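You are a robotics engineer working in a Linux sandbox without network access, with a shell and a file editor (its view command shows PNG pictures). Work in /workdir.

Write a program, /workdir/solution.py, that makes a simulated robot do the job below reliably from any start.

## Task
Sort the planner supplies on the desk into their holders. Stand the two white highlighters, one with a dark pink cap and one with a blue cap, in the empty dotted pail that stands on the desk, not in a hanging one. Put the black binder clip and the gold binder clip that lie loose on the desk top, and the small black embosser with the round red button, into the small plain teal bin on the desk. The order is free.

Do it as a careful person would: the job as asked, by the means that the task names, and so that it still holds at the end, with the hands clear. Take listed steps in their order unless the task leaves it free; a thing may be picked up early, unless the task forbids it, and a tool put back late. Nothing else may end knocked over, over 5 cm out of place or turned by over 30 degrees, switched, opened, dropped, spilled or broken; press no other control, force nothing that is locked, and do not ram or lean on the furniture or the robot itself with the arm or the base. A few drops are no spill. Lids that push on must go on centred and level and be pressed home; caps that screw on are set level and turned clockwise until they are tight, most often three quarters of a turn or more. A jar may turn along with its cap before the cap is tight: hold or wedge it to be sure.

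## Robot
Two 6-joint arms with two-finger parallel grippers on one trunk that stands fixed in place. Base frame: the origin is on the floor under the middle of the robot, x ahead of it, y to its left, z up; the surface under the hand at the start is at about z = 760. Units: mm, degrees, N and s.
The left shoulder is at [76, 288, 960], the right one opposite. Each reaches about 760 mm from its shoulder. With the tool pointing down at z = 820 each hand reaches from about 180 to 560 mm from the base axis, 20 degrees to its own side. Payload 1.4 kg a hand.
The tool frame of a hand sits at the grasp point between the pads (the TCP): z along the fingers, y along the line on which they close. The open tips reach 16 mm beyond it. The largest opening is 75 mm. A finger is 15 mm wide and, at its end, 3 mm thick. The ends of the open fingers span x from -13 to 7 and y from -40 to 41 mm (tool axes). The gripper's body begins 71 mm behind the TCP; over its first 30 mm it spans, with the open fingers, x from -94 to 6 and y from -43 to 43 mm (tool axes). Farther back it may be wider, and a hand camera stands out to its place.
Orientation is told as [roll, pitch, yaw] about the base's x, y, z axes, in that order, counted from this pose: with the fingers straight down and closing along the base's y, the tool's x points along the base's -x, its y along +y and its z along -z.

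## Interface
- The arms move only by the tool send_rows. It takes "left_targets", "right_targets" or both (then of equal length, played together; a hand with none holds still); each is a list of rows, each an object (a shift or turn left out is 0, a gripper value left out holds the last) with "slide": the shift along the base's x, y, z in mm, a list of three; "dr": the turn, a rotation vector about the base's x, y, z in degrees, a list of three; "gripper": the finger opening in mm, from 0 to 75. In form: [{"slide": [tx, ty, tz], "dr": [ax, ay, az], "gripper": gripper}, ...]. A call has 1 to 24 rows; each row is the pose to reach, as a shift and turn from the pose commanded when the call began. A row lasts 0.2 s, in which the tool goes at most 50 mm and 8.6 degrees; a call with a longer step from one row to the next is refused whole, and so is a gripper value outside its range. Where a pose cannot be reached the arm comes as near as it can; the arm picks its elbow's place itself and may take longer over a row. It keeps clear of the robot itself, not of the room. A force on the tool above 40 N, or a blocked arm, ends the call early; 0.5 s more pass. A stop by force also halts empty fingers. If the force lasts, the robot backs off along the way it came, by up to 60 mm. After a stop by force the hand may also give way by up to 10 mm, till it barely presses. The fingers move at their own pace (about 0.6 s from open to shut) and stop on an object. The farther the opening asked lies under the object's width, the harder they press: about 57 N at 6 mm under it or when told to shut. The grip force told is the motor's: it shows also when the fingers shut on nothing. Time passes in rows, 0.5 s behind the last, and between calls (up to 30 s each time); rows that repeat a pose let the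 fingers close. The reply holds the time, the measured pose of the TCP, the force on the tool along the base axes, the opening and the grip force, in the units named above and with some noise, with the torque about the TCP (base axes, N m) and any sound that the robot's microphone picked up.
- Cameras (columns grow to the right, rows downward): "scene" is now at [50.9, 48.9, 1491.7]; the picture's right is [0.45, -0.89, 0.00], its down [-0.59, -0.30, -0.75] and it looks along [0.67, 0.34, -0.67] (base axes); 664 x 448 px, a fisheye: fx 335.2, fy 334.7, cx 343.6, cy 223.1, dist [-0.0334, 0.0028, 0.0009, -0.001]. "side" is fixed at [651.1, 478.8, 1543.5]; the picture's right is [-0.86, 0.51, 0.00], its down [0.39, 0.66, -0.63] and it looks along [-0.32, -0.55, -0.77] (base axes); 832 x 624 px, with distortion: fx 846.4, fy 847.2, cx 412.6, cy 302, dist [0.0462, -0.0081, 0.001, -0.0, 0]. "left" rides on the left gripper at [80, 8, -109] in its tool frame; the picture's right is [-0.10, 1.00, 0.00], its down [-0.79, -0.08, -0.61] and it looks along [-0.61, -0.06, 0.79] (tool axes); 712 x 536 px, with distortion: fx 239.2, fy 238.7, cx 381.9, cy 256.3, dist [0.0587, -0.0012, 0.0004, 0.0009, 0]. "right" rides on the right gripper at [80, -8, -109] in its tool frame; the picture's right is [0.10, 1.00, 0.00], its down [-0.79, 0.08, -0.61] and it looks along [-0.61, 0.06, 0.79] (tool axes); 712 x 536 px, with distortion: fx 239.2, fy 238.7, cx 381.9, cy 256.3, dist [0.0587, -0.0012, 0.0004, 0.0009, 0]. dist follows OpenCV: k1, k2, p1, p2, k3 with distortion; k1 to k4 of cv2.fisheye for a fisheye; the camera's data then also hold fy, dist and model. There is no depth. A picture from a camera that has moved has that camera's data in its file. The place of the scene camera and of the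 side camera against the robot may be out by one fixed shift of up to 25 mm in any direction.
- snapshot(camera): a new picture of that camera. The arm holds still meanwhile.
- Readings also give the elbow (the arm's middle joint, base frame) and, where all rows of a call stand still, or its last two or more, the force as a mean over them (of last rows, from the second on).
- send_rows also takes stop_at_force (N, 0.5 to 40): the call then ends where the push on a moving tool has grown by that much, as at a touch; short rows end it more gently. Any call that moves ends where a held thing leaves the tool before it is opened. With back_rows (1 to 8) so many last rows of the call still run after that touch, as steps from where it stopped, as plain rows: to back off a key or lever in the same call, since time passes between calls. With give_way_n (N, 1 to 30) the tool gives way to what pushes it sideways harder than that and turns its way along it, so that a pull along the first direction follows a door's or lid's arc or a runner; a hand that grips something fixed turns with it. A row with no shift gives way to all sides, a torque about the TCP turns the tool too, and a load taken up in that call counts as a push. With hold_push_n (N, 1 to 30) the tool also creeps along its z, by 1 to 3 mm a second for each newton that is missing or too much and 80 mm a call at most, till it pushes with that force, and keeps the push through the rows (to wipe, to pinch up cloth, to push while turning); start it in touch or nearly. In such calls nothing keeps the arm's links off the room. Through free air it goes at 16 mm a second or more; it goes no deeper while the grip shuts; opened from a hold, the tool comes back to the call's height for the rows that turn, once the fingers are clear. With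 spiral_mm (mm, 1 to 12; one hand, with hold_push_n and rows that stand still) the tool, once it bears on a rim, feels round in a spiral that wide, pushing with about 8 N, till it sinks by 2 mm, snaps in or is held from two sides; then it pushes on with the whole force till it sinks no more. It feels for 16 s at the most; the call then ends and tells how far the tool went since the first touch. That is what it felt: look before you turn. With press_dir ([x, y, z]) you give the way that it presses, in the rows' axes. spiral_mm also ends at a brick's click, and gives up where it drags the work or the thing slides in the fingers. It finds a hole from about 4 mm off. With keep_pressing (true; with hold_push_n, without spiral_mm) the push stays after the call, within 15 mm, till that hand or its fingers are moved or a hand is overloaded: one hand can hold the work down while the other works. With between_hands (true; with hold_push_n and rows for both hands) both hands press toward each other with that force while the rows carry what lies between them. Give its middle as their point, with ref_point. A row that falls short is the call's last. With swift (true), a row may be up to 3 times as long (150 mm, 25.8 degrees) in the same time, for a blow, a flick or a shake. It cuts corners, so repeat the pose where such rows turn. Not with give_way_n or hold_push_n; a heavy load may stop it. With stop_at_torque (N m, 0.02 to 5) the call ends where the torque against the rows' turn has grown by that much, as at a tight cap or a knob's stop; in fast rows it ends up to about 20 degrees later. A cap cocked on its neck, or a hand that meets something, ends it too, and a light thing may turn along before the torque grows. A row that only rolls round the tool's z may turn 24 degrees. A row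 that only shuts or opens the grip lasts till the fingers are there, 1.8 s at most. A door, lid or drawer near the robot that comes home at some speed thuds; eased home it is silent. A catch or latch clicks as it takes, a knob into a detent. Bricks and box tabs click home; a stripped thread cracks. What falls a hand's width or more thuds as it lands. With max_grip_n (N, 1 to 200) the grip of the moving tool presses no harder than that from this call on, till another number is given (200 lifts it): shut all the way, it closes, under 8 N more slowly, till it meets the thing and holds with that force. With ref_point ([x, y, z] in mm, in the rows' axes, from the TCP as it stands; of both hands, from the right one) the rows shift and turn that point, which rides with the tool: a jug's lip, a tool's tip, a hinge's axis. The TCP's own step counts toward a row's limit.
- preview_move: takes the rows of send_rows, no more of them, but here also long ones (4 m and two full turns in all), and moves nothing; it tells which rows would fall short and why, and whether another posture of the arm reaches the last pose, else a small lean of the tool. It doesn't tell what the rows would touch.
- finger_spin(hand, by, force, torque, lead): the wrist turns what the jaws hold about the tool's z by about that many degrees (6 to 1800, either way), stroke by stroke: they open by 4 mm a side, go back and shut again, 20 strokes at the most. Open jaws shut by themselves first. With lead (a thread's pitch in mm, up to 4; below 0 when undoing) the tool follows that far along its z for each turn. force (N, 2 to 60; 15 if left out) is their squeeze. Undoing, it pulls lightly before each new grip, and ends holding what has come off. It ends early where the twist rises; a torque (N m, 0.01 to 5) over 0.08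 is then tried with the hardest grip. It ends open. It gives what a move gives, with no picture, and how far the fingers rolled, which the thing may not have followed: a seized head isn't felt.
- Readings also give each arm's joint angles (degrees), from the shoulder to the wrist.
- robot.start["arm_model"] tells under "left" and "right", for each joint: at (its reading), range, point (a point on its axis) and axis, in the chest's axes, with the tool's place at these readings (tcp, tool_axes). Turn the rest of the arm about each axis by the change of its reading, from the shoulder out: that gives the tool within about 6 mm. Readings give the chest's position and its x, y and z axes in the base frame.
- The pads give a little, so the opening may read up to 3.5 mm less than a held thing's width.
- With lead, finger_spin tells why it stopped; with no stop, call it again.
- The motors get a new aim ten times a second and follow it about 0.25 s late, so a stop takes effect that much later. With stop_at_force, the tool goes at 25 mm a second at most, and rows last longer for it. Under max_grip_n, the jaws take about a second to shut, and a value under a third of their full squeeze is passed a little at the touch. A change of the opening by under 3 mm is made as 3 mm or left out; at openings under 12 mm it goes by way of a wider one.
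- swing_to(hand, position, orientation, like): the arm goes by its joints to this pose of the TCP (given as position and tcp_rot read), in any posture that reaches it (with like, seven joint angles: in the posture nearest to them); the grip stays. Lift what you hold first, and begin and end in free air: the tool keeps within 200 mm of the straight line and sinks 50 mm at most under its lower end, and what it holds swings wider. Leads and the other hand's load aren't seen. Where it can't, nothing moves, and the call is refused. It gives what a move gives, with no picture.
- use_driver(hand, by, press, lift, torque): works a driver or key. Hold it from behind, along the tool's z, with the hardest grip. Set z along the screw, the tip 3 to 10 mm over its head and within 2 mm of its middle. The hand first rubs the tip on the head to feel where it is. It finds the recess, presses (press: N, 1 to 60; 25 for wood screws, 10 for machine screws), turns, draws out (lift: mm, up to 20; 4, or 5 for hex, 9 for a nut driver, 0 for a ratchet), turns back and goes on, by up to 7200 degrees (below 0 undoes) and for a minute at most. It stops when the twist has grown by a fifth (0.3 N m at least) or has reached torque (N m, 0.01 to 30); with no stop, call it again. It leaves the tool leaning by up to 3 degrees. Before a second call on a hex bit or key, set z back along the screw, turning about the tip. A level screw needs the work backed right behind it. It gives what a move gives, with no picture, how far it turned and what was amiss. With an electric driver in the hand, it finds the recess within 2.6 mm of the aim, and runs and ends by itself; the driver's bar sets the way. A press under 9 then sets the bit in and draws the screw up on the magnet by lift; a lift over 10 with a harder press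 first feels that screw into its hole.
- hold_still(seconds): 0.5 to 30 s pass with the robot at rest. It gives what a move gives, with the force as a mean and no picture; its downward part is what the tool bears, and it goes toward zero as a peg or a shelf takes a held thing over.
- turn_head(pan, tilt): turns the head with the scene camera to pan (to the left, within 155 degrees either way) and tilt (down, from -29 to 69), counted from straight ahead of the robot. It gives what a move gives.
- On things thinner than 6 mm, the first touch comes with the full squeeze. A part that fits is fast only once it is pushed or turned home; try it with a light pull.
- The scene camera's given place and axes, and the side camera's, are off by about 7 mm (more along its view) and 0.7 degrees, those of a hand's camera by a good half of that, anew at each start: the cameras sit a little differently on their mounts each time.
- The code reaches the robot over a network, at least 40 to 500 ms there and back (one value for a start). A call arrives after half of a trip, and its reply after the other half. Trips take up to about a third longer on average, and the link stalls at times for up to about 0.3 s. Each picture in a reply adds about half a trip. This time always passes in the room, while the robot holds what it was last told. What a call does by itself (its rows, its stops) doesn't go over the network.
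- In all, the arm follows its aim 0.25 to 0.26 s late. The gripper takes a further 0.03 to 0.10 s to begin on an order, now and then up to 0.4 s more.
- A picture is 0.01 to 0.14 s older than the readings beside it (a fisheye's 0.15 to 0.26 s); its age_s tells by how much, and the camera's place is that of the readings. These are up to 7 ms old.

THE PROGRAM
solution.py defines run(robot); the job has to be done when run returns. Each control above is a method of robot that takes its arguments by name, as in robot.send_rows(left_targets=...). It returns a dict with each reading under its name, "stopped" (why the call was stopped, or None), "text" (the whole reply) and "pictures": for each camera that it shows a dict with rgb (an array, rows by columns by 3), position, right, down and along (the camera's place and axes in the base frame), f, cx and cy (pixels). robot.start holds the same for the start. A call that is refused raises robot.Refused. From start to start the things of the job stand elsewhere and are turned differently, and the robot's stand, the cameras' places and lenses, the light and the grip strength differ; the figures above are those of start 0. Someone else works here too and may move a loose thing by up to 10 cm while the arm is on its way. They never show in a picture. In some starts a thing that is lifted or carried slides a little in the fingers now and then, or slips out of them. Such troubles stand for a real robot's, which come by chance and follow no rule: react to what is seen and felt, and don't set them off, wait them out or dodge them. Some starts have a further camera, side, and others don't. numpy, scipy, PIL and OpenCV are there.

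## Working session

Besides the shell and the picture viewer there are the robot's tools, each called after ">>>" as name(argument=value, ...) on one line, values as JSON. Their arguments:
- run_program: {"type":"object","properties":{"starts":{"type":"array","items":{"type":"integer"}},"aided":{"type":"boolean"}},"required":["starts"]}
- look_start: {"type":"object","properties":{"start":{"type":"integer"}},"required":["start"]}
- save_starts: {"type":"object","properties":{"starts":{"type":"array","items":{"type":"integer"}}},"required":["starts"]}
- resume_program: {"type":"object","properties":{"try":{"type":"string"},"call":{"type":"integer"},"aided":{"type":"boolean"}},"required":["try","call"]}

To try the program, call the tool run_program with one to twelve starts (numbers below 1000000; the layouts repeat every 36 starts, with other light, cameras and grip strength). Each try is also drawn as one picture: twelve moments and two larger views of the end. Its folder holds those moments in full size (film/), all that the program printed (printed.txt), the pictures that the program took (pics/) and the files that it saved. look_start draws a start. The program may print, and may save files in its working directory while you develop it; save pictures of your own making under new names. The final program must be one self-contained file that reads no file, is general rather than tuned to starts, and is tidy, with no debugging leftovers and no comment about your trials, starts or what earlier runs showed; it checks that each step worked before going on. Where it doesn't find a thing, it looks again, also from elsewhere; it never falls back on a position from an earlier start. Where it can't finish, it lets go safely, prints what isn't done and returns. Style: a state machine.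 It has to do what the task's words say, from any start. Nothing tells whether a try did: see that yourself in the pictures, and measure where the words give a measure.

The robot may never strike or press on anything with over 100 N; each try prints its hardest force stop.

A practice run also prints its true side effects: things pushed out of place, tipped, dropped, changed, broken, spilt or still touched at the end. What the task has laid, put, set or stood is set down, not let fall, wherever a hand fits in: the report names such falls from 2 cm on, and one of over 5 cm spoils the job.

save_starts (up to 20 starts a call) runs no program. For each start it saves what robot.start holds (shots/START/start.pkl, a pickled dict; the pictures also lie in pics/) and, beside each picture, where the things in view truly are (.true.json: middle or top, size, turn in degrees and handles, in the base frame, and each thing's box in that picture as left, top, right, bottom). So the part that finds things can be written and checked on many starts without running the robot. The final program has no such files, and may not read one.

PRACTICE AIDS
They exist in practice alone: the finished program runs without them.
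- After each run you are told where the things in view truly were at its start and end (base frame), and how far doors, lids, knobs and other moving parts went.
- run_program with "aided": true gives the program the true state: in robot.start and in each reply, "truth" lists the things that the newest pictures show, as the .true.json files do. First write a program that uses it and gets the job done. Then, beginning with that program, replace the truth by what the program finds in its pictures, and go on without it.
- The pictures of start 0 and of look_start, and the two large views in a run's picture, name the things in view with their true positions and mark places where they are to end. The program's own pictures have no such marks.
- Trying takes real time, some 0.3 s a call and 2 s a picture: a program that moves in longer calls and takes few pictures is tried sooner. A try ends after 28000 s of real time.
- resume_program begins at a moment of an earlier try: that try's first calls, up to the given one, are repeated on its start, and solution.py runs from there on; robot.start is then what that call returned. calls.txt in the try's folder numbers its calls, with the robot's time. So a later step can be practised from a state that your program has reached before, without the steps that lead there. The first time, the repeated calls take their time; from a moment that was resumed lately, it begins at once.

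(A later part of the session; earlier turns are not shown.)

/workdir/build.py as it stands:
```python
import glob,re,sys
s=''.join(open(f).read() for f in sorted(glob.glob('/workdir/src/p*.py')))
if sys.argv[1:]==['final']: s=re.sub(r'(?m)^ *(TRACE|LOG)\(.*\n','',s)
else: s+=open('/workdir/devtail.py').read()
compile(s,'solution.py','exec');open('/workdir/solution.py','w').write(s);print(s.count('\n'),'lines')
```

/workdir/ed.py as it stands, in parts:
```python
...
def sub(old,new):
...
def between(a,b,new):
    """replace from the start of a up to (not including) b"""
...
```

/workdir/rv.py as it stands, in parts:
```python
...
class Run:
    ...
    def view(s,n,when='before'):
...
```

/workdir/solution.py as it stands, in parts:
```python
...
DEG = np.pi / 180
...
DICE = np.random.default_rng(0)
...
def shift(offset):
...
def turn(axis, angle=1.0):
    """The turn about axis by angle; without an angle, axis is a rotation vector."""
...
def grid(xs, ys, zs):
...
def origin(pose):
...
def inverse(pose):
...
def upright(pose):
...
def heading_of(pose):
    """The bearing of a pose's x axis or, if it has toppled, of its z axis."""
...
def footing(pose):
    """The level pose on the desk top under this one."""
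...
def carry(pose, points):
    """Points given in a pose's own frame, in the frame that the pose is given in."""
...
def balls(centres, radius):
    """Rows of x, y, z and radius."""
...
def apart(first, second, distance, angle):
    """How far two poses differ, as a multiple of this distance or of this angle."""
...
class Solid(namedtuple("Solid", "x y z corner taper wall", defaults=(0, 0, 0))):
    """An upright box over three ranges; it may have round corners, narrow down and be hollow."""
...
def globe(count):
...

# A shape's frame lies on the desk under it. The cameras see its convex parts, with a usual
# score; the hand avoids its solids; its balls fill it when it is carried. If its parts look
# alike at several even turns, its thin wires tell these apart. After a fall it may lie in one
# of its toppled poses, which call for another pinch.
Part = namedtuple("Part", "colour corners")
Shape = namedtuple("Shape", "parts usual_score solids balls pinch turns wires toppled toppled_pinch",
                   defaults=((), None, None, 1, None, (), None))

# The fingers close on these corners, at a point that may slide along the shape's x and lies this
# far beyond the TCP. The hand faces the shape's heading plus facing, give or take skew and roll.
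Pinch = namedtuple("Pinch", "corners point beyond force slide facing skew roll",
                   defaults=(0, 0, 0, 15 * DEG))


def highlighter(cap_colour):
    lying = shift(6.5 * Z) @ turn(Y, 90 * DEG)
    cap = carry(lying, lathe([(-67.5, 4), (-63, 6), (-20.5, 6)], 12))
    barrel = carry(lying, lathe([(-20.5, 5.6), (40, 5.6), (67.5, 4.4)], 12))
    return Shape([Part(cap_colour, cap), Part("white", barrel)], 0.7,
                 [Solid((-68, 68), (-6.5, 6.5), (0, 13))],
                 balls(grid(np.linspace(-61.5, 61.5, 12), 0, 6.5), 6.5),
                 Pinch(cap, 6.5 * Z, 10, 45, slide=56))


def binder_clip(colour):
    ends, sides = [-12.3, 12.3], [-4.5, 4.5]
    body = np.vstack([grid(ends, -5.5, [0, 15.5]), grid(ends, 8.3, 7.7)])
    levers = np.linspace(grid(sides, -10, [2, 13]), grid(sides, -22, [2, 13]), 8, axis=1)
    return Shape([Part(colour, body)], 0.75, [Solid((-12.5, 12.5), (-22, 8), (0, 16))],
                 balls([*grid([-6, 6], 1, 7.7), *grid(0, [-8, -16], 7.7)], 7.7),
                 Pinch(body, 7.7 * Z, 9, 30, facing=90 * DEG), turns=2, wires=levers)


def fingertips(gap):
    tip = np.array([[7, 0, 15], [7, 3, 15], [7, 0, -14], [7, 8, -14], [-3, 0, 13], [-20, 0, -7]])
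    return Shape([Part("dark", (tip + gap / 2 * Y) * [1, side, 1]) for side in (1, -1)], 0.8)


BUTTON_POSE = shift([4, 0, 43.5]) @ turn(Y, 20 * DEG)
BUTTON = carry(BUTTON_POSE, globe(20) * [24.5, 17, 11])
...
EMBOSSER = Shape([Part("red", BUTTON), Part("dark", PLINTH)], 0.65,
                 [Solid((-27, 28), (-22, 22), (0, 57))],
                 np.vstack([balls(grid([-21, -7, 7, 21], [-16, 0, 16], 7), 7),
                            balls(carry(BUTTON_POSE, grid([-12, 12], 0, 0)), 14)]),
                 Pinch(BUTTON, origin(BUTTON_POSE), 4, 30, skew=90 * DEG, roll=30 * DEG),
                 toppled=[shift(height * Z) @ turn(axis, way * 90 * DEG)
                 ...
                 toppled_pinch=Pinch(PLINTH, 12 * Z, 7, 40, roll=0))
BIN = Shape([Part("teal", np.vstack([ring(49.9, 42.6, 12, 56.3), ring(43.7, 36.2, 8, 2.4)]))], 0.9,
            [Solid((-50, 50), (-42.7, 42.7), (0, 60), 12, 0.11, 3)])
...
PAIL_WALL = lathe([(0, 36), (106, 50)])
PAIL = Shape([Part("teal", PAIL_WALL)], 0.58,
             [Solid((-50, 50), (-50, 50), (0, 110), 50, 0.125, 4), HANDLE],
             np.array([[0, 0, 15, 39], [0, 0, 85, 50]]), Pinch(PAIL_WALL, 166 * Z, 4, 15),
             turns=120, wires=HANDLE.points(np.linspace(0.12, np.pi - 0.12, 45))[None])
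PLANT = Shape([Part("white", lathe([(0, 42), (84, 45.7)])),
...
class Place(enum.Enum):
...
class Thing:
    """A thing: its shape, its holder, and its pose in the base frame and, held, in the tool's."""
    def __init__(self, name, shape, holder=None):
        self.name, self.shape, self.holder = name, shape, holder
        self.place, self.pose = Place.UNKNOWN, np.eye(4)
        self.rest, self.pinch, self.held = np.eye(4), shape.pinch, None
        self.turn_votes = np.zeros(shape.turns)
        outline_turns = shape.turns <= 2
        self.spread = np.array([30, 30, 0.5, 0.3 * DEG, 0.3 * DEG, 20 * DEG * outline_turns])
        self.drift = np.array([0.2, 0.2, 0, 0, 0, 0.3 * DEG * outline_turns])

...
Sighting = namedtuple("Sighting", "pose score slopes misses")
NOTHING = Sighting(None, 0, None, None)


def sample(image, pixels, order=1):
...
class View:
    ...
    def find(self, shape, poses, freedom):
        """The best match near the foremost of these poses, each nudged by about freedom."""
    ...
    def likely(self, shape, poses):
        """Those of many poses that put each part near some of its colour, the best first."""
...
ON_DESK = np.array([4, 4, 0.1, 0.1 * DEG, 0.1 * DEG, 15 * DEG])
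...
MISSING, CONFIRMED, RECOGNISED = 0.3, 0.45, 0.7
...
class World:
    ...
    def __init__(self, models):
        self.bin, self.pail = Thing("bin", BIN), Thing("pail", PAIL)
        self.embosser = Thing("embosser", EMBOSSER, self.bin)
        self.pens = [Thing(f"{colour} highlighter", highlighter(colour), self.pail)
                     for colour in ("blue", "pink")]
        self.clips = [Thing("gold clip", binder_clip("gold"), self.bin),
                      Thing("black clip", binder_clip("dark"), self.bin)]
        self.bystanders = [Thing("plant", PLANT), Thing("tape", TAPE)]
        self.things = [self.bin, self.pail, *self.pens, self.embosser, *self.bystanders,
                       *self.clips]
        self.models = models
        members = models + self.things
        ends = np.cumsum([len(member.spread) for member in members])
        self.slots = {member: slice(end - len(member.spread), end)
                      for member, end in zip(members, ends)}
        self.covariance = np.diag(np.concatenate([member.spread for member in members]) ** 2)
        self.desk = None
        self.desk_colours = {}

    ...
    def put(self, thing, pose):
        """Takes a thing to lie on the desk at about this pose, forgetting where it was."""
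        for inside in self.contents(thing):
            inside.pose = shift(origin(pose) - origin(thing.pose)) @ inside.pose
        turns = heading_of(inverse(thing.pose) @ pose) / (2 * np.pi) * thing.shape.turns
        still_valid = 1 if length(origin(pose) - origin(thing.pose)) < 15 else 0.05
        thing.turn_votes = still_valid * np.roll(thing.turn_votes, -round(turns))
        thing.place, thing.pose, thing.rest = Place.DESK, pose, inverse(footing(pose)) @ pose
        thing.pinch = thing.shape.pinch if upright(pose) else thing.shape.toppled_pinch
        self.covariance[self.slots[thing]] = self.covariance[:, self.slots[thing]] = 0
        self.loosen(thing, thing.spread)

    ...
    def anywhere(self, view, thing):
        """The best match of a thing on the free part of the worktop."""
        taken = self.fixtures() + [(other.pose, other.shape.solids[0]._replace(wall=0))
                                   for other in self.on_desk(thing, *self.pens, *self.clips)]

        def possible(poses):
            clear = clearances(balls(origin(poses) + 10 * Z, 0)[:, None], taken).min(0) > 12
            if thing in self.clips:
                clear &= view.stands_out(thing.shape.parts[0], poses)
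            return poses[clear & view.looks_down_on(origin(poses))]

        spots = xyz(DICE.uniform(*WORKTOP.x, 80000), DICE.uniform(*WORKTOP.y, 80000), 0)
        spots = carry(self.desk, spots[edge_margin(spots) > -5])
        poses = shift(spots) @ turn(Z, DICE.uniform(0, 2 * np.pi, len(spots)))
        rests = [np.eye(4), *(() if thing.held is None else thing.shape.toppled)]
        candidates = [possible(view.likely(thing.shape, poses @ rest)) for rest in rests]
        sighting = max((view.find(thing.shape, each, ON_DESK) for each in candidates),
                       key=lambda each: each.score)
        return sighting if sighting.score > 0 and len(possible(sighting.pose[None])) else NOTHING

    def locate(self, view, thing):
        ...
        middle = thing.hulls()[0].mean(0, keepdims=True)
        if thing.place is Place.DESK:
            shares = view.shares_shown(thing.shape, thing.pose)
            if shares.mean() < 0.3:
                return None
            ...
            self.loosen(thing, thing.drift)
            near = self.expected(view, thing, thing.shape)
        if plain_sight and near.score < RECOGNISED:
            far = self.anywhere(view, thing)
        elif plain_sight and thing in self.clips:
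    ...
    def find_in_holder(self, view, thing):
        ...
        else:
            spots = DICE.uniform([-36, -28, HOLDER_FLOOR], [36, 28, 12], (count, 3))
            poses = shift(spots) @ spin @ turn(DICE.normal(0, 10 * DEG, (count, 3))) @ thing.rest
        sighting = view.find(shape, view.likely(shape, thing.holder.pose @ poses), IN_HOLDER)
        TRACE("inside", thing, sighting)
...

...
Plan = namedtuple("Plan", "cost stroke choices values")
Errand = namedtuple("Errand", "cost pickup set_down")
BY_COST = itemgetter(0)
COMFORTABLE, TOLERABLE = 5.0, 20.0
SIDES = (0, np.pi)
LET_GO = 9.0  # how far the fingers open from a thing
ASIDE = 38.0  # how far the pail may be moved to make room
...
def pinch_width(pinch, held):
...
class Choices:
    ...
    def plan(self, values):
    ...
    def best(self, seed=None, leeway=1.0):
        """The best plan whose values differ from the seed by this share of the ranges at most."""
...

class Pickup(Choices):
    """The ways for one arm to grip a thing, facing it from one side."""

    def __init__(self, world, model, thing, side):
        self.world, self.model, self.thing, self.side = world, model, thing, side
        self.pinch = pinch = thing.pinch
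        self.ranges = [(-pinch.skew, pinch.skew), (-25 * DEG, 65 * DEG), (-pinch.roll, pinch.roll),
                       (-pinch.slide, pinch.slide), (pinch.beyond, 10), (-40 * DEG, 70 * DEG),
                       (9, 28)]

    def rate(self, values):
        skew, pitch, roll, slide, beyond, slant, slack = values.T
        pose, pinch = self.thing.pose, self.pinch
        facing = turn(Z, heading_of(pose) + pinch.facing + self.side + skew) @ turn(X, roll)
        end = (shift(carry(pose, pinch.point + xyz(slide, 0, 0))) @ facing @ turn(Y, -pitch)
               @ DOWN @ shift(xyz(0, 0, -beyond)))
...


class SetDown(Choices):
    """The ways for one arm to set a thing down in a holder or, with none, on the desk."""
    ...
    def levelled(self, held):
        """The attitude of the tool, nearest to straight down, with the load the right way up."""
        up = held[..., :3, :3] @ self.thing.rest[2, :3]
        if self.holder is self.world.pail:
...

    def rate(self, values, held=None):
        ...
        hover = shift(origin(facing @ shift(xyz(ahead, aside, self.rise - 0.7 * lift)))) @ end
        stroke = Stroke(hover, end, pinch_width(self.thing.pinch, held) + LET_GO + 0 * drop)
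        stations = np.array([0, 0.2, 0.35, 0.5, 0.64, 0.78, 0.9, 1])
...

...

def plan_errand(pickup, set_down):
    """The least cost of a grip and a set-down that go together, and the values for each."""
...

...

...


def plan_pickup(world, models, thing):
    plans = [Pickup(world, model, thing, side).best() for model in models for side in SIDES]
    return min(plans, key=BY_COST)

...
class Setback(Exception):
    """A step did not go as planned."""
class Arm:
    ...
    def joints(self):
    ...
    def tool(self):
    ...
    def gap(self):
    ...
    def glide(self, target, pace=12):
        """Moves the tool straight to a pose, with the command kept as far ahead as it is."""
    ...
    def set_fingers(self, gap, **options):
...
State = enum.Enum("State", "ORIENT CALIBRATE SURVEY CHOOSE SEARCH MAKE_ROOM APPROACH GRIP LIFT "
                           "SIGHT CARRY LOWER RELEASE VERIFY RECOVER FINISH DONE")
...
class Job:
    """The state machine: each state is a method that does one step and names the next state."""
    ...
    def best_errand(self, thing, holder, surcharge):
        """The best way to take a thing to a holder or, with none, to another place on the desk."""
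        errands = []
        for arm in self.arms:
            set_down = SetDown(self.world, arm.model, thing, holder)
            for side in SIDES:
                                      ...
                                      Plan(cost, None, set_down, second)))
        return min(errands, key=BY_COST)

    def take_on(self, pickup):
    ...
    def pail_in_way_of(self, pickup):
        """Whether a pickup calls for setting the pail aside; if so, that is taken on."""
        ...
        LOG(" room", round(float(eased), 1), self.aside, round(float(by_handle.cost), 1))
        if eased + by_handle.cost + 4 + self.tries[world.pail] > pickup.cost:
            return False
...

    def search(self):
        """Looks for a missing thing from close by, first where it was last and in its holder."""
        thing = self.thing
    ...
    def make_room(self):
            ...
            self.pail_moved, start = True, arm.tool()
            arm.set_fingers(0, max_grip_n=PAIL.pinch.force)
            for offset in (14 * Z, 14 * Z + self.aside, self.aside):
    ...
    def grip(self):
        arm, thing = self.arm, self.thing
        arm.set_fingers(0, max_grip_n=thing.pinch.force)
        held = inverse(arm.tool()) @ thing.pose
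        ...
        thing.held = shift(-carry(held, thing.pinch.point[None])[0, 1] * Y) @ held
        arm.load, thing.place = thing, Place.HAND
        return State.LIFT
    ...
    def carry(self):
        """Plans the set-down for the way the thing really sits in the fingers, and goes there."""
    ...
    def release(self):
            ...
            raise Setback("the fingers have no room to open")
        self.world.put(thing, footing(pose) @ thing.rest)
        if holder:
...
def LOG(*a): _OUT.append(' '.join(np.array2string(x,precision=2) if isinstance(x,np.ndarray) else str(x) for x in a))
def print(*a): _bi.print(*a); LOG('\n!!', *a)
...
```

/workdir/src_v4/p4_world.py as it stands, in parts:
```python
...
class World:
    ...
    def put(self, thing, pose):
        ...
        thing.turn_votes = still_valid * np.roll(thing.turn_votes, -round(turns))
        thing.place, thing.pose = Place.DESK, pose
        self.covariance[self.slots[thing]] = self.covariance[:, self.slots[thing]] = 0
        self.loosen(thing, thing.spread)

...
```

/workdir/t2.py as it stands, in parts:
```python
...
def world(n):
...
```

>>> run_program(starts=[34,35,30,33,32,23,42,44], aided=true)

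```text
start 34: the program ran to its end; ended at 154 s after 61 calls; force stops 0; side effects: none; picture: runs/015_start34/film.png
truly, at the start (base frame, mm): highlighter middle [507.0, 22.0, 766.0], turned 8.0 degrees; highlighter middle [352.0, -202.0, 766.0], turned 103.0 degrees; flower embosser middle [650.0, 57.0, 770.0], turned 103.0 degrees; mini bin middle [393.0, 189.0, 790.0], turned -150.0 degrees; binder clip middle [349.0, 73.0, 768.0], turned 162.0 degrees; binder clip middle [342.0, -14.0, 768.0], turned -105.0 degrees; dotted pail middle [504.0, -109.0, 845.0], turned -167.0 degrees; washi tape roll middle [500.0, 330.0, 767.0], turned -90.0 degrees; artificial succulent middle [645.0, 147.0, 827.0], turned -90.0 degrees; embosser button middle [650.0, 60.0, 801.0], slid to -0.0 (shut 0.0, open 7.0)
truly, at the end (base frame, mm): highlighter middle [507.0, 22.0, 766.0], turned 8.0 degrees; highlighter middle [352.0, -202.0, 766.0], turned 103.0 degrees; flower embosser middle [660.0, -13.0, 782.0], turned -7.0 degrees; mini bin middle [393.0, 189.0, 790.0], turned -150.0 degrees; binder clip middle [349.0, 73.0, 768.0], turned 162.0 degrees; binder clip middle [342.0, -14.0, 768.0], turned -105.0 degrees; paint brush middle [435.0, 610.0, 764.0], turned -87.0 degrees; foil press power button middle [522.0, -677.0, 818.0], slid to -0.0 (shut 0.0, open 2.0)
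truly, parts that move: embosser button slides from 0 (shut) to 7 (open) mm: -0 at the start, -0 to -0 on the way, -0 at the end; foil press power button slides from 0 (shut) to 2 (open) mm: -0 at the start, -0 to -0 on the way, -0 at the end; leather album cover turns from 0 (shut) to 175 (open) degrees: 0 at the start, 0 to 0 on the way, 0 at the end; first striped planner cover turns from 0 (shut) to 175 (open) degrees: 0 at the start, 0 to 0 on the way, 0 at the end; second striped planner cover turns from 0 (shut) to 175 (open) degrees: 0 at the start, 0 to 0 on the way, 0 at the end; foil press heat dial turns from 0 (shut) to 100 (open) degrees: 0 at the start, 0 to 0 on the way, 0 at the end; gold planner cover turns from 0 (shut) to 175 (open) degrees: 0 at the start, 0 to 0 on the way, 0 at the end
drop embosser [613. -17. 907.]
carry: the embosser has slipped out of the fingers
Not done: the embosser is not in the bin.
real 309 cpu 45 calls 61 pics 20

start 35: the program ran to its end; ended at 233 s after 118 calls; force stops 0; side effects: none; picture: runs/015_start35/film.png
truly, at the start (base frame, mm): highlighter middle [516.0, -4.0, 766.0], turned 3.0 degrees; third dotted pail top [548.0, -92.0, 764.0], turned 158.0 degrees; highlighter middle [433.0, 80.0, 766.0], turned 4.0 degrees; flower embosser middle [650.0, 27.0, 770.0], turned -66.0 degrees; mini bin middle [528.0, 254.0, 790.0], turned -91.0 degrees; binder clip middle [435.0, 136.0, 768.0], turned 8.0 degrees; binder clip middle [338.0, 228.0, 768.0], turned -157.0 degrees; dotted pail middle [548.0, -92.0, 845.0], turned 158.0 degrees; washi tape roll middle [500.0, 380.0, 767.0], turned -90.0 degrees; artificial succulent middle [645.0, 197.0, 827.0], turned -90.0 degrees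; embosser button middle [651.0, 24.0, 801.0], slid to -0.0 (shut 0.0, open 7.0)
truly, at the end (base frame, mm): highlighter middle [516.0, -4.0, 766.0], turned 3.0 degrees; third dotted pail top [548.0, -92.0, 764.0], turned 158.0 degrees; highlighter middle [424.0, 104.0, 766.0], turned 30.0 degrees; flower embosser middle [529.0, 266.0, 774.0], turned 1.0 degrees; mini bin middle [527.0, 254.0, 790.0], turned -91.0 degrees; binder clip middle [430.0, 142.0, 768.0], turned 13.0 degrees; binder clip middle [338.0, 228.0, 768.0], turned -157.0 degrees; paint brush middle [435.0, 660.0, 764.0], turned -87.0 degrees
truly, parts that move: embosser button slides from 0 (shut) to 7 (open) mm: -0 at the start, -0 to -0 on the way, -0 at the end; hutch drawer slides from 0 (shut) to 164 (open) mm: 0 at the start, 0 to 0 on the way, 0 at the end
drop embosser [566.  84. 853.]
carry: the embosser has slipped out of the fingers
drop embosser [525.  61. 841.]
carry: the embosser has slipped out of the fingers
drop embosser [499.  97. 849.]
carry: the embosser has slipped out of the fingers
Done: the embosser is in the bin.
real 427 cpu 39 calls 118 pics 36

start 30: the program ran to its end; ended at 207 s after 94 calls; force stops 0; side effects: none; picture: runs/015_start30/film.png
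truly, at the start (base frame, mm): highlighter middle [483.0, -45.0, 766.0], turned 133.0 degrees; highlighter middle [354.0, -16.0, 766.0], turned -81.0 degrees; flower embosser middle [554.0, 152.0, 770.0], turned 63.0 degrees; mini bin middle [377.0, 237.0, 790.0], turned 137.0 degrees; binder clip middle [462.0, 83.0, 768.0], turned 115.0 degrees; binder clip middle [520.0, 74.0, 768.0], turned 101.0 degrees; felt pen middle [539.0, -494.0, 821.0], turned -93.0 degrees; embosser button middle [556.0, 155.0, 801.0], slid to -0.0 (shut 0.0, open 7.0); washi tape roll middle [500.0, 330.0, 767.0], turned -90.0 degrees; foil press middle [568.0, -499.0, 792.0], turned -90.0 degrees; foil press power button middle [522.0, -677.0, 818.0], slid to -0.0 (shut 0.0, open 2.0); artificial succulent middle [645.0, 147.0, 827.0], turned -90.0 degrees; foil press reverse button middle [522.0, -727.0, 818.0], slid to -0.0 (shut 0.0, open 2.0); dotted pail middle [623.0, -65.0, 845.0], turned 179.0 degrees
truly, at the end (base frame, mm): highlighter middle [483.0, -45.0, 766.0], turned 133.0 degrees; highlighter middle [354.0, -16.0, 766.0], turned -81.0 degrees; flower embosser middle [378.0, 260.0, 786.0], turned 138.0 degrees; mini bin middle [372.0, 238.0, 790.0], turned 138.0 degrees; binder clip middle [444.0, 73.0, 768.0], turned 117.0 degrees; binder clip middle [520.0, 74.0, 768.0], turned 101.0 degrees; paint brush middle [435.0, 610.0, 764.0], turned -87.0 degrees
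truly, parts that move: embosser button slides from 0 (shut) to 7 (open) mm: -0 at the start, -0 to -0 on the way, -0 at the end; foil press power button slides from 0 (shut) to 2 (open) mm: -0 at the start, -0 to -0 on the way, -0 at the end; foil press reverse button slides from 0 (shut) to 2 (open) mm: -0 at the start, -0 to -0 on the way, -0 at the end; hutch drawer slides from 0 (shut) to 164 (open) mm: 0 at the start, 0 to 0 on the way, 0 at the end
drop embosser [484. 219. 853.]
carry: the embosser has slipped out of the fingers
drop embosser [495. 117. 858.]
carry: the embosser has slipped out of the fingers
Done: the embosser is in the bin.
real 398 cpu 29 calls 94 pics 29

start 33: the program ran to its end; ended at 141 s after 52 calls; force stops 0; side effects: none; picture: runs/015_start33/film.png
truly, at the start (base frame, mm): highlighter middle [524.0, -77.0, 766.0], turned -54.0 degrees; third dotted pail top [645.0, -146.0, 764.0], turned -95.0 degrees; highlighter middle [418.0, -158.0, 766.0], turned -121.0 degrees; flower embosser middle [638.0, -7.0, 770.0], turned 163.0 degrees; mini bin middle [518.0, 212.0, 790.0], turned 128.0 degrees; binder clip middle [524.0, 78.0, 768.0], turned 153.0 degrees; binder clip middle [463.0, 50.0, 768.0], turned -78.0 degrees; dotted pail middle [645.0, -146.0, 845.0], turned -95.0 degrees; embosser button middle [635.0, -6.0, 801.0], slid to -0.0 (shut 0.0, open 7.0)
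truly, at the end (base frame, mm): highlighter middle [524.0, -77.0, 766.0], turned -54.0 degrees; third dotted pail top [645.0, -146.0, 764.0], turned -95.0 degrees; highlighter middle [418.0, -158.0, 766.0], turned -121.0 degrees; flower embosser middle [598.0, 59.0, 782.0], turned 176.0 degrees; mini bin middle [518.0, 212.0, 790.0], turned 128.0 degrees; binder clip middle [524.0, 78.0, 768.0], turned 153.0 degrees; binder clip middle [463.0, 50.0, 768.0], turned -78.0 degrees; paint brush middle [485.0, 610.0, 764.0], turned -87.0 degrees
truly, parts that move: embosser button slides from 0 (shut) to 7 (open) mm: -0 at the start, -0 to -0 on the way, -0 at the end; hutch drawer slides from 0 (shut) to 164 (open) mm: 0 at the start, 0 to 0 on the way, 0 at the end; foil press power button slides from 0 (shut) to 2 (open) mm: -0 at the start, -0 to -0 on the way, -0 at the end; foil press reverse button slides from 0 (shut) to 2 (open) mm: -0 at the start, -0 to -0 on the way, -0 at the end; foil press heat dial turns from 0 (shut) to 100 (open) degrees: 0 at the start, 0 to 0 on the way, 0 at the end
drop embosser [595.  -5. 830.]
carry: the embosser has slipped out of the fingers
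Not done: the embosser is not in the bin.
real 284 cpu 38 calls 52 pics 16

start 32: the program ran to its end; ended at 185 s after 99 calls; force stops 0; side effects: none; picture: runs/015_start32/film.png
truly, at the start (base frame, mm): highlighter middle [432.0, -156.0, 766.0], turned -82.0 degrees; highlighter middle [349.0, -189.0, 766.0], turned -107.0 degrees; flower embosser middle [592.0, -61.0, 770.0], turned -4.0 degrees; mini bin middle [391.0, 184.0, 790.0], turned -78.0 degrees; binder clip middle [381.0, -11.0, 768.0], turned -51.0 degrees; binder clip middle [532.0, 43.0, 768.0], turned 173.0 degrees; dotted pail middle [566.0, -169.0, 845.0], turned 53.0 degrees; embosser button middle [595.0, -62.0, 801.0], slid to -0.0 (shut 0.0, open 7.0); washi tape roll middle [500.0, 280.0, 767.0], turned -90.0 degrees; artificial succulent middle [645.0, 97.0, 827.0], turned -90.0 degrees
truly, at the end (base frame, mm): highlighter middle [432.0, -156.0, 766.0], turned -82.0 degrees; highlighter middle [349.0, -189.0, 766.0], turned -107.0 degrees; flower embosser middle [393.0, 154.0, 791.0], turned 101.0 degrees; mini bin middle [392.0, 182.0, 790.0], turned -79.0 degrees; binder clip middle [381.0, -11.0, 768.0], turned -51.0 degrees; binder clip middle [532.0, 43.0, 768.0], turned 173.0 degrees; paint brush middle [435.0, 560.0, 764.0], turned -87.0 degrees
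truly, parts that move: embosser button slides from 0 (shut) to 7 (open) mm: -0 at the start, -0 to -0 on the way, -0 at the end; hutch drawer slides from 0 (shut) to 164 (open) mm: 0 at the start, 0 to 0 on the way, 0 at the end; stapler arm turns from 0 (shut) to 9 (open) degrees: -0 at the start, -0 to -0 on the way, -0 at the end
approach: the embosser is not where it was
drop embosser [466.   5. 836.]
carry: the embosser has slipped out of the fingers
Done: the embosser is in the bin.
real 381 cpu 27 calls 99 pics 29

start 23: the program ran to its end; ended at 145 s after 70 calls; force stops 0; side effects: none; picture: runs/015_start23/film.png
truly, at the start (base frame, mm): highlighter middle [372.0, -39.0, 766.0], turned 89.0 degrees; highlighter middle [410.0, -203.0, 766.0], turned -3.0 degrees; flower embosser middle [649.0, 60.0, 770.0], turned -7.0 degrees; mini bin middle [418.0, 201.0, 790.0], turned -65.0 degrees; binder clip middle [576.0, -45.0, 768.0], turned -96.0 degrees; binder clip middle [469.0, 56.0, 768.0], turned -143.0 degrees; dotted pail middle [475.0, -95.0, 845.0], turned -35.0 degrees; washi tape roll middle [500.0, 330.0, 767.0], turned -90.0 degrees; artificial succulent middle [645.0, 147.0, 827.0], turned -90.0 degrees; embosser button middle [652.0, 59.0, 801.0], slid to -0.0 (shut 0.0, open 7.0)
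truly, at the end (base frame, mm): highlighter middle [372.0, -39.0, 766.0], turned 89.0 degrees; third dotted pail top [475.0, -95.0, 764.0], turned -35.0 degrees; highlighter middle [410.0, -203.0, 766.0], turned -3.0 degrees; flower embosser middle [428.0, 181.0, 791.0], turned 108.0 degrees; mini bin middle [418.0, 201.0, 790.0], turned -65.0 degrees; binder clip middle [576.0, -45.0, 768.0], turned -96.0 degrees; binder clip middle [469.0, 56.0, 768.0], turned -143.0 degrees; paint brush middle [435.0, 610.0, 764.0], turned -87.0 degrees; foil press power button middle [522.0, -677.0, 818.0], slid to -0.0 (shut 0.0, open 2.0)
truly, parts that move: embosser button slides from 0 (shut) to 7 (open) mm: -0 at the start, -0 to -0 on the way, -0 at the end; foil press power button slides from 0 (shut) to 2 (open) mm: -0 at the start, -0 to -0 on the way, -0 at the end; leather album cover turns from 0 (shut) to 175 (open) degrees: 0 at the start, 0 to 0 on the way, 0 at the end; first striped planner cover turns from 0 (shut) to 175 (open) degrees: 0 at the start, 0 to 0 on the way, 0 at the end; hutch drawer slides from 0 (shut) to 164 (open) mm: 0 at the start, 0 to 0 on the way, 0 at the end; stapler arm turns from 0 (shut) to 9 (open) degrees: -0 at the start, -0 to -0 on the way, -0 at the end
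drop embosser [539.  67. 854.]
carry: the embosser has slipped out of the fingers
Done: the embosser is in the bin.
real 290 cpu 23 calls 70 pics 24

start 42: the program ran to its end; ended at 240 s after 113 calls; force stops 0; side effects: none; picture: runs/015_start42/film.png
truly, at the start (base frame, mm): highlighter middle [377.0, -116.0, 766.0], turned 58.0 degrees; third dotted pail top [599.0, -136.0, 764.0], turned 28.0 degrees; highlighter middle [376.0, -20.0, 766.0], turned -8.0 degrees; flower embosser middle [602.0, -16.0, 770.0], turned -111.0 degrees; mini bin middle [470.0, 178.0, 790.0], turned -11.0 degrees; binder clip middle [521.0, 68.0, 768.0], turned 53.0 degrees; binder clip middle [461.0, -73.0, 768.0], turned 14.0 degrees; dotted pail middle [599.0, -136.0, 845.0], turned 28.0 degrees; embosser button middle [601.0, -19.0, 801.0], slid to -0.0 (shut 0.0, open 7.0); washi tape roll middle [500.0, 280.0, 767.0], turned -90.0 degrees; artificial succulent middle [645.0, 97.0, 827.0], turned -90.0 degrees
truly, at the end (base frame, mm): highlighter middle [377.0, -116.0, 766.0], turned 58.0 degrees; third dotted pail top [599.0, -136.0, 764.0], turned 28.0 degrees; highlighter middle [376.0, -21.0, 766.0], turned -9.0 degrees; flower embosser middle [463.0, 179.0, 774.0], turned 172.0 degrees; mini bin middle [470.0, 178.0, 790.0], turned -11.0 degrees; binder clip middle [521.0, 68.0, 768.0], turned 53.0 degrees; binder clip middle [461.0, -73.0, 768.0], turned 14.0 degrees; paint brush middle [435.0, 560.0, 764.0], turned -87.0 degrees
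truly, parts that move: embosser button slides from 0 (shut) to 7 (open) mm: -0 at the start, -0 to -0 on the way, -0 at the end; hutch drawer slides from 0 (shut) to 164 (open) mm: 0 at the start, 0 to 0 on the way, 0 at the end
drop embosser [511.  34. 858.]
carry: the embosser has slipped out of the fingers
drop embosser [480.  56. 841.]
carry: the embosser has slipped out of the fingers
drop embosser [452.  10. 842.]
carry: the embosser has slipped out of the fingers
Done: the embosser is in the bin.
real 433 cpu 34 calls 113 pics 34

start 44: the program ran to its end; ended at 188 s after 101 calls; force stops 0; side effects: none; picture: runs/015_start44/film.png
truly, at the start (base frame, mm): highlighter middle [376.0, -51.0, 766.0], turned 47.0 degrees; highlighter middle [404.0, 111.0, 766.0], turned 155.0 degrees; flower embosser middle [639.0, 27.0, 770.0], turned 125.0 degrees; mini bin middle [490.0, 282.0, 790.0], turned -3.0 degrees; binder clip middle [565.0, 159.0, 768.0], turned -39.0 degrees; binder clip middle [354.0, 230.0, 768.0], turned -144.0 degrees; dotted pail middle [564.0, -90.0, 845.0], turned 101.0 degrees; washi tape roll middle [500.0, 380.0, 767.0], turned -90.0 degrees; artificial succulent middle [645.0, 197.0, 827.0], turned -90.0 degrees; embosser button middle [637.0, 30.0, 801.0], slid to -0.0 (shut 0.0, open 7.0)
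truly, at the end (base frame, mm): highlighter middle [376.0, -51.0, 766.0], turned 47.0 degrees; third dotted pail top [564.0, -90.0, 764.0], turned 101.0 degrees; highlighter middle [404.0, 111.0, 766.0], turned 155.0 degrees; flower embosser middle [469.0, 279.0, 786.0], turned 82.0 degrees; mini bin middle [490.0, 282.0, 790.0], turned -3.0 degrees; binder clip middle [565.0, 159.0, 768.0], turned -39.0 degrees; binder clip middle [354.0, 230.0, 768.0], turned -144.0 degrees; paint brush middle [435.0, 660.0, 764.0], turned -87.0 degrees
truly, parts that move: embosser button slides from 0 (shut) to 7 (open) mm: -0 at the start, -0 to -0 on the way, -0 at the end; hutch drawer slides from 0 (shut) to 164 (open) mm: 0 at the start, 0 to 0 on the way, 0 at the end
drop embosser [518. 105. 830.]
carry: the embosser has slipped out of the fingers
drop embosser [521. 130. 870.]
carry: the embosser has slipped out of the fingers
Done: the embosser is in the bin.
real 395 cpu 33 calls 101 pics 33
```

```bash
cd /workdir && python3 - <<'E'
from ed import *
between("# A shape's frame lies on the desk under it.","def highlighter(cap_colour):",'''# A shape's frame lies on the desk under it. The cameras see its convex parts, with a usual
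# score; the hand avoids its solids; its balls fill it when it is carried. It lies in the first
# of its rests, or after a fall in any of them. If its parts look alike at several even turns,
# its thin wires tell these apart.
Part = namedtuple("Part", "colour corners")
Rest = namedtuple("Rest", "pinches pose", defaults=((), np.eye(4)))
Shape = namedtuple("Shape", "parts usual_score solids balls rests turns wires",
                   defaults=((), None, [Rest()], 1, None))

# The fingers, open by at most slack more than needed, close on these corners with this force.
# The point between them may slide along the shape's x, and lies this far beyond the TCP. The
# hand faces the shape's heading plus facing, or the other way, give or take skew and roll.
Pinch = namedtuple("Pinch", "corners force point beyond slide facing skew roll slack",
                   defaults=(0, 0, 0, 15 * DEG, 28))


''')
sub("Pinch(cap, 6.5 * Z, 10, 45, slide=56))","[Rest([Pinch(cap, 45, 6.5 * Z, 10, slide=56)])])")
sub("Pinch(body, 7.7 * Z, 9, 30, facing=90 * DEG), turns=2","[Rest([Pinch(body, 30, 7.7 * Z, 9, facing=90 * DEG)])], turns=2")
between("BUTTON_POSE = shift(","BIN = Shape(",'')
sub('''def fingertips(gap):''','''def embosser():
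    top = shift([4, 0, 43.5]) @ turn(Y, 20 * DEG)
    button = carry(top, globe(20) * [24.5, 17, 11])
    plinth = grid([-26, 26], [-21.3, 21.3], [0, 16.4])
    rests = [Rest([Pinch(button, 30, origin(top), 4, skew=90 * DEG, roll=30 * DEG)])]
    for toppled in turn(Y, 90 * DEG) @ turn(Z, np.arange(4) * 90 * DEG):
        up, height = toppled[2, :3], carry(toppled, plinth)[:, 2].max()
        across = Pinch(plinth, 40, 12 * Z, 7, roll=0)
        by_edge = Pinch(plinth, 40, 7 * Z + (height - 3) * up, 10, facing=90 * DEG, slack=20)
        rests.append(Rest([across, by_edge], shift(height * Z) @ toppled))
    return Shape([Part("red", button), Part("dark", plinth)], 0.65,
                 [Solid((-27, 28), (-22, 22), (0, 57))],
                 np.vstack([balls(grid([-21, -7, 7, 21], [-16, 0, 16], 7), 7),
                            balls(carry(top, grid([-12, 12], 0, 0)), 14)]), rests)


def fingertips(gap):''')
sub('Thing("embosser", EMBOSSER, self.bin)','Thing("embosser", embosser(), self.bin)')
sub('''             np.array([[0, 0, 15, 39], [0, 0, 85, 50]]), Pinch(PAIL_WALL, 166 * Z, 4, 15),
''','''             np.array([[0, 0, 15, 39], [0, 0, 85, 50]]), [Rest([Pinch(PAIL_WALL, 15, 166 * Z, 4)])],
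''')
sub("self.rest, self.pinch, self.held = np.eye(4), shape.pinch, None","self.rest, self.held = shape.rests[0], None")
sub('''        thing.place, thing.pose, thing.rest = Place.DESK, pose, inverse(footing(pose)) @ pose
        thing.pinch = thing.shape.pinch if upright(pose) else thing.shape.toppled_pinch
''','''        thing.place, thing.pose = Place.DESK, pose
        thing.rest = max(thing.shape.rests, key=lambda rest: rest.pose[2, :3] @ pose[2, :3])
''')
sub("footing(pose) @ thing.rest)","footing(pose) @ thing.rest.pose)")
sub("self.thing.rest[2, :3]","self.thing.rest.pose[2, :3]")
sub('''            poses = shift(spots) @ spin @ turn(DICE.normal(0, 10 * DEG, (count, 3))) @ thing.rest
''','''            lean = turn(DICE.normal(0, 10 * DEG, (count, 3)))
            poses = shift(spots) @ spin @ lean @ thing.rest.pose
''')
sub('''        rests = [np.eye(4), *(() if thing.held is None else thing.shape.toppled)]
        candidates = [possible(view.likely(thing.shape, poses @ rest)) for rest in rests]
        sighting = max((view.find(thing.shape, each, ON_DESK) for each in candidates),
                       key=lambda each: each.score)
''','''        rests = [thing.rest] if thing.held is None else thing.shape.rests
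        candidates = [possible(view.likely(thing.shape, poses @ rest.pose)) for rest in rests]
        sighting = max((view.find(thing.shape, each, ON_DESK) for each in candidates), key=BY_SCORE)
''')
sub('''NOTHING = Sighting(None, 0, None, None)
''','''NOTHING = Sighting(None, 0, None, None)
BY_SCORE = itemgetter(1)
''')
sub('''        if plain_sight and near.score < RECOGNISED:
''','''        if plain_sight and (near.score < RECOGNISED or not upright(thing.pose)):
''')
between('''class Pickup(Choices):''','''        end = (shift(carry(pose, pinch.point''','''class Pickup(Choices):
    """The ways for one arm to grip a thing by one pinch, facing it from one side."""

    def __init__(self, world, model, thing, pinch, side):
        self.world, self.model, self.thing, self.pinch, self.side = world, model, thing, pinch, side
        self.ranges = [(-pinch.skew, pinch.skew), (-25 * DEG, 65 * DEG), (-pinch.roll, pinch.roll),
                       (-pinch.slide, pinch.slide), (pinch.beyond, 10), (-40 * DEG, 70 * DEG),
                       (9, pinch.slack)]

    def rate(self, values):
        skew, pitch, roll, slide, beyond, slant, slack = values.T
        pose, pinch = self.thing.pose, self.pinch
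        facing = turn(Z, heading_of(pose) + pinch.facing + self.side + skew) @ turn(X, roll)
''')
sub("pinch_width(self.thing.pinch, held)","pinch_width(self.thing.rest.pinches[0], held)")
sub("SIDES = (0, np.pi)\n","")
sub('''def plan_errand(pickup, set_down):''','''def pickups(world, models, thing):
    return [Pickup(world, model, thing, pinch, side)
            for model in models for pinch in thing.rest.pinches for side in (0, np.pi)]


def plan_errand(pickup, set_down):''')
sub('''    plans = [Pickup(world, model, thing, side).best() for model in models for side in SIDES]
    return min(plans, key=BY_COST)''','''    return min((pickup.best() for pickup in pickups(world, models, thing)), key=BY_COST)''')
between('''        for arm in self.arms:
            set_down = SetDown''','''        return min(errands, key=BY_COST)''','''        for pickup in pickups(self.world, [arm.model for arm in self.arms], thing):
            set_down = SetDown(self.world, pickup.model, thing, holder)
            cost, first, second = plan_errand(pickup, set_down)
            LOG(f" {thing.name[:3]}{'' if holder else '*'}", round(float(cost), 1))
            errands.append(Errand(cost + surcharge, pickup.plan(first),
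                                  Plan(cost, None, set_down, second)))
''')
sub("max_grip_n=PAIL.pinch.force","max_grip_n=self.plan.choices.pinch.force")
between('''        arm, thing = self.arm, self.thing
        arm.set_fingers(0, max_grip_n=thing.pinch.force)''','''        arm.load, thing.place = thing, Place.HAND''','''        arm, thing, pinch = self.arm, self.thing, self.plan.choices.pinch
        arm.set_fingers(0, max_grip_n=pinch.force)
        held = inverse(arm.tool()) @ thing.pose
        if not 0.55 < arm.gap() / pinch_width(pinch, held) < 1.4:
            thing.place = Place.UNKNOWN
            raise Setback(f"the fingers missed the {thing.name}")
        thing.held = shift(-carry(held, pinch.corners)[:, 1].mean() * Y) @ held
''')
E
cat > resumetail.py <<'E'

# ---- practice hook: go on from a moment after the embosser has fallen
_init = Job.__init__
def _init2(self, robot):
    robot.start['pictures'] = {c: robot.r.snapshot(camera=c)['pictures'][c] for c in ('left', 'right')}
    _init(self, robot); self.supplies = [self.world.embosser]; self.world.embosser.held = np.eye(4)
    for a in self.arms:
        if abs(a.joints() - a.model.parked).max() > .2: a.glide(shift([-30, 0, 130]) @ a.tool())
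Job.__init__ = _init2
E
python3 build.py && cat resumetail.py >> solution.py; for s in 34 33; do M=1 python3 lg.py 015_start$s | awk '/drop embosser/{f=1} f' | cut -c1-200 | head -12; done;  M=1 python3 lg.py 014_start23 205 211| cut -c1-100
```

```text
1722 lines
!! drop embosser [613. -17. 907.]
  39 r t87 n2 at[613.9 -15. 961.7] lag[-1. -1.7 -15.3] F[2 1 0] g41.0 ## heard: thud
  40 r t89 n2 at[614.9 -13.7 971.5] lag[-0.2 -0.5 -5.4] F[-7 -3 -4] g0.0
!! carry: the embosser has slipped out of the fingers
RECOVER embosser r
CALIBRATE embosser r
SURVEY embosser r
  41 r t93 n15 at[530.9 -495.8 1019.1] lag[1.5 0.7 -4.1] F[10 -4 2] g0.0
  42 r t96 n15 at[116. -612.4 1018.8] lag[2.6 0.2 3.2] F[0 -3 3] g0.0 |43S inside:embos 0.00 embos 0.00/0.74
CHOOSE embosser r emb 165.2 emb 133.0 emb 83.9 emb 131.8 emb* 163.8 emb* 133.4 emb* 83.9 emb* 124.2 room 74.2 [-38. 0. 0.] 0.0
MAKE_ROOM pail r
  44 r t124 n21 at[493.3 -113.8 1008.5] lag[1.5 -2.5 3.8] F[-4 -2 -2] g75.0 |45R cost 0.04 0.04 [0. 0.35 0. 0. 4. 0.09 28. ]
!! drop embosser [595. -5. 830.]
  43 l t93 n2 at[584.3 -1.2 884.2] lag[-5.1 -0.1 -16.4] F[6 -4 0] g39.4
  44 l t95 n2 at[586.7 -0.9 892.7] lag[-2.8 0.2 -7.8] F[0 0 -2] g0.0
!! carry: the embosser has slipped out of the fingers
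RECOVER embosser l
CALIBRATE embosser l
SURVEY embosser l
  45 l t99 n14 at[538.4 434.8 1017.2] lag[1.9 -0.8 -3.1] F[4 0 0] g0.0
  46 l t102 n14 at[124. 613.6 1022. ] lag[1.9 1.3 0.9] F[3 4 4] g0.0 |47S inside:embos 0.00 embos 0.00/1.19
CHOOSE embosser l emb 71.7 emb 61.1 emb 10.9 emb 75.7 emb* 69.8 emb* 59.8 emb* 6.1 emb* 39.6
APPROACH embosser r
  48 r t113 n15 at[497.5 -442.9 972.1] lag[-2. -2.8 2.3] F[-1 -1 0] g74.9

  205 l t419 n7 at[618.1 36.3 847.7] lag[-2.8 5.5 -19.2] F[4 -2 -2] g34.2 err[-4.1 4.8 -24.9] |206L 
CARRY embosser l cost 2.27 [-0.84 0.12 -0.12 -12.54 6.43 8.65 -7.12 12.61]
  207 l t422 n6 at[576.6 33.9 886.1] lag[-5.1 1.8 -15.5] F[2 -1 -2] g34.2
!! drop embosser [575. 38. 841.]
  208 l t424 n2 at[574.6 34.1 884. ] lag[-7.2 2. -17.6] F[1 0 -1] g39.3
  209 l t426 n2 at[575.9 33.6 884.7] lag[-5.9 1.5 -16.9] F[1 0 0] g0.0
!! carry: the embosser has slipped out of the fingers
RECOVER embosser l
CALIBRATE embosser l
SURVEY embosser l
  210 l t432 n24 at[116. 622.4 1027. ] lag[1.8 0.5 -5.1] F[2 1 -1] g0.0 |211S inside:embos 0.06 embo
CHOOSE embosser l emb 8.0 emb 9.9 emb 7.2 emb 6.1 emb* 3.5 emb* 7.0 emb* 4.0 emb* 3.4
APPROACH embosser r
```

```bash
cd /workdir && V=1 python3 lg.py 015_start33 47 60 | cut -c1-220; python3 - <<'E'
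from ed import *
sub("self.tries[world.pail] > pickup.cost:","self.tries[world.pail] > min(pickup.cost, TOLERABLE):")
E
grep -h " room " runs/01[1-4]*/dev.txt | sed 's/.*== CHOOSE//' | cut -c1-250; python3 build.py && cat resumetail.py >> solution.py
```

```text
pic 47 scene: bin 1.08 pail 0.92 blue 0.92 pink 1.27 inside:embos 0.00 embos 0.00/1.19 plant 1.22 tape 1.48 gold 0.95/0.92 black 0.95/0.94desk [372.65 132.58] -0.6 -1.83
== CHOOSE embosser left emb 71.7 emb 61.1 emb 10.9 emb 75.7 emb* 69.8 emb* 59.8 emb* 6.1 emb* 39.6
== APPROACH embosser right . .
pic 50 right: tips 0.93 bin 0.84 pink 0.58/0.59 embos 0.57(30) plant 0.73 gold 1.11 black 0.66(75) cost 4.71 44.15 [0. 1.01 0. 0. 10. 1.22 26.33]
== CHOOSE embosser right emb 68.1 emb 48.5 emb 28.7 emb 73.9 emb* 63.7 emb* 46.0 emb* 25.0 emb* 49.9 room 12.9 [26.87 -26.87 0. ] 36.3
== FINISH embosser right . .
!! Not done: the embosser is not in the bin.
!! real 284 cpu 38 calls 52 pics 16
 black clip left emb 25.3 emb 48.5 emb 41.4 emb 32.8 emb* 21.0 emb* 41.5 emb* 29.6 emb* 29.8 room 7.3 [-26.87 -26.87   0.  ] 0.1
1722 lines
```

>>> resume_program(try="015_start33", call=46, aided=true)

```text
start 33: the program ran to its end; ended at 225 s after 62 calls; force stops 0; side effects: none; picture: runs/016_start33/film.png
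truly, at the start (base frame, mm): highlighter middle [524.0, -77.0, 766.0], turned -54.0 degrees; third dotted pail top [645.0, -146.0, 764.0], turned -95.0 degrees; highlighter middle [418.0, -158.0, 766.0], turned -121.0 degrees; flower embosser middle [638.0, -7.0, 770.0], turned 163.0 degrees; mini bin middle [518.0, 212.0, 790.0], turned 128.0 degrees; binder clip middle [524.0, 78.0, 768.0], turned 153.0 degrees; binder clip middle [463.0, 50.0, 768.0], turned -78.0 degrees; dotted pail middle [645.0, -146.0, 845.0], turned -95.0 degrees; embosser button middle [635.0, -6.0, 801.0], slid to -0.0 (shut 0.0, open 7.0)
truly, at the end (base frame, mm): highlighter middle [524.0, -77.0, 766.0], turned -54.0 degrees; third dotted pail top [645.0, -146.0, 764.0], turned -95.0 degrees; highlighter middle [418.0, -158.0, 766.0], turned -121.0 degrees; flower embosser middle [538.0, 195.0, 786.0], turned -141.0 degrees; mini bin middle [518.0, 212.0, 790.0], turned 129.0 degrees; binder clip middle [524.0, 78.0, 768.0], turned 153.0 degrees; binder clip middle [463.0, 50.0, 768.0], turned -78.0 degrees; paint brush middle [485.0, 610.0, 764.0], turned -87.0 degrees
truly, parts that move: embosser button slides from 0 (shut) to 7 (open) mm: -0 at the start, -0 to -0 on the way, -0 at the end; hutch drawer slides from 0 (shut) to 164 (open) mm: 0 at the start, 0 to 0 on the way, 0 at the end; foil press power button slides from 0 (shut) to 2 (open) mm: -0 at the start, -0 to -0 on the way, -0 at the end; foil press reverse button slides from 0 (shut) to 2 (open) mm: -0 at the start, -0 to -0 on the way, -0 at the end; first striped planner cover turns from 0 (shut) to 175 (open) degrees: 0 at the start, 0 to 0 on the way, 0 at the end
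Done: the embosser is in the bin.
real 266 cpu 25 calls 60 pics 19
```

>>> resume_program(try="015_start34", call=42, aided=true)

```text
start 34: the program ran to its end; ended at 206 s after 53 calls; force stops 0; side effects: none; picture: runs/017_start34/film.png
truly, at the start (base frame, mm): highlighter middle [507.0, 22.0, 766.0], turned 8.0 degrees; highlighter middle [352.0, -202.0, 766.0], turned 103.0 degrees; flower embosser middle [650.0, 57.0, 770.0], turned 103.0 degrees; mini bin middle [393.0, 189.0, 790.0], turned -150.0 degrees; binder clip middle [349.0, 73.0, 768.0], turned 162.0 degrees; binder clip middle [342.0, -14.0, 768.0], turned -105.0 degrees; dotted pail middle [504.0, -109.0, 845.0], turned -167.0 degrees; washi tape roll middle [500.0, 330.0, 767.0], turned -90.0 degrees; artificial succulent middle [645.0, 147.0, 827.0], turned -90.0 degrees; embosser button middle [650.0, 60.0, 801.0], slid to -0.0 (shut 0.0, open 7.0)
truly, at the end (base frame, mm): highlighter middle [507.0, 22.0, 766.0], turned 8.0 degrees; third dotted pail top [504.0, -109.0, 764.0], turned -167.0 degrees; highlighter middle [352.0, -202.0, 766.0], turned 103.0 degrees; flower embosser middle [374.0, 180.0, 786.0], turned -66.0 degrees; mini bin middle [393.0, 189.0, 790.0], turned -150.0 degrees; binder clip middle [349.0, 73.0, 768.0], turned 162.0 degrees; binder clip middle [342.0, -14.0, 768.0], turned -105.0 degrees; paint brush middle [435.0, 610.0, 764.0], turned -87.0 degrees; foil press power button middle [522.0, -677.0, 818.0], slid to -0.0 (shut 0.0, open 2.0)
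truly, parts that move: embosser button slides from 0 (shut) to 7 (open) mm: -0 at the start, -0 to -0 on the way, -0 at the end; foil press power button slides from 0 (shut) to 2 (open) mm: -0 at the start, -0 to -0 on the way, -0 at the end; leather album cover turns from 0 (shut) to 175 (open) degrees: 0 at the start, 0 to 0 on the way, 0 at the end; first striped planner cover turns from 0 (shut) to 175 (open) degrees: 0 at the start, 0 to 0 on the way, 0 at the end; second striped planner cover turns from 0 (shut) to 175 (open) degrees: 0 at the start, 0 to 0 on the way, 0 at the end; foil press heat dial turns from 0 (shut) to 100 (open) degrees: 0 at the start, 0 to 0 on the way, 0 at the end; gold planner cover turns from 0 (shut) to 175 (open) degrees: 0 at the start, 0 to 0 on the way, 0 at the end; hutch drawer slides from 0 (shut) to 164 (open) mm: 0 at the start, 0 to 0 on the way, 0 at the end
Done: the embosser is in the bin.
real 228 cpu 25 calls 51 pics 19
```

```bash
cd /workdir && python3 - <<'E'
from ed import *
between('''        errands = []
        clips_due''','''    def search(self):''','''        ready = [thing for thing in due if thing.place is thing.holder.place is Place.DESK]
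        if not ready:
            return State.FINISH
        errands = []
        for thing in ready:
            out_of_turn = 10 if thing is self.world.embosser and thing is not ready[0] else 0
            errands.append(self.best_errand(thing, thing.holder, out_of_turn))
            if errands[-1].cost > COMFORTABLE:
                errands.append(self.best_errand(thing, None, out_of_turn + 2.5))
            if errands[-1].cost < (TOLERABLE if self.pail_moved else COMFORTABLE):
                break
            if self.pail_in_way_of(min(errands[-2:], key=BY_COST).pickup):
                return State.MAKE_ROOM
        cost, pickup, self.next_plan = min(errands, key=BY_COST)
        self.take_on(pickup)
        return State.APPROACH if cost < TOLERABLE else State.SEARCH

''')
sub('''"""Looks for a missing thing from close by, first''','''"""Looks for a thing from close by, first''')
E
python3 build.py final; awk 'length>100{print FILENAME":"FNR": "$0}' solution.py; python3 -m pyflakes solution.py 2>&1 | head; python3 - <<'E'
import re,collections
s=open('/workdir/solution.py').read()
names=set(re.findall(r'def (\w+)',s))|set(re.findall(r'(?m)^([A-Z_]+) =',s))|set(re.findall(r'self\.(\w+)',s))
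print([n for n in names if len(re.findall(r'\b'+n+r'\b',s))<2])
E
```

```text
1660 lines
solution.py:490:         colours["pale"] = plain * ramp(self.shade - cv2.GaussianBlur(self.shade, (0, 0), 6), 0, 0.25)
solution.py:1089:         stroke = Stroke(hover, end, pinch_width(self.thing.rest.pinches[0], held) + LET_GO + 0 * drop)
python3.13: No module named pyflakes
['sight', 'verify', 'recover', 'approach', 'survey', 'make_room', 'finish', 'choose', 'orient']
```

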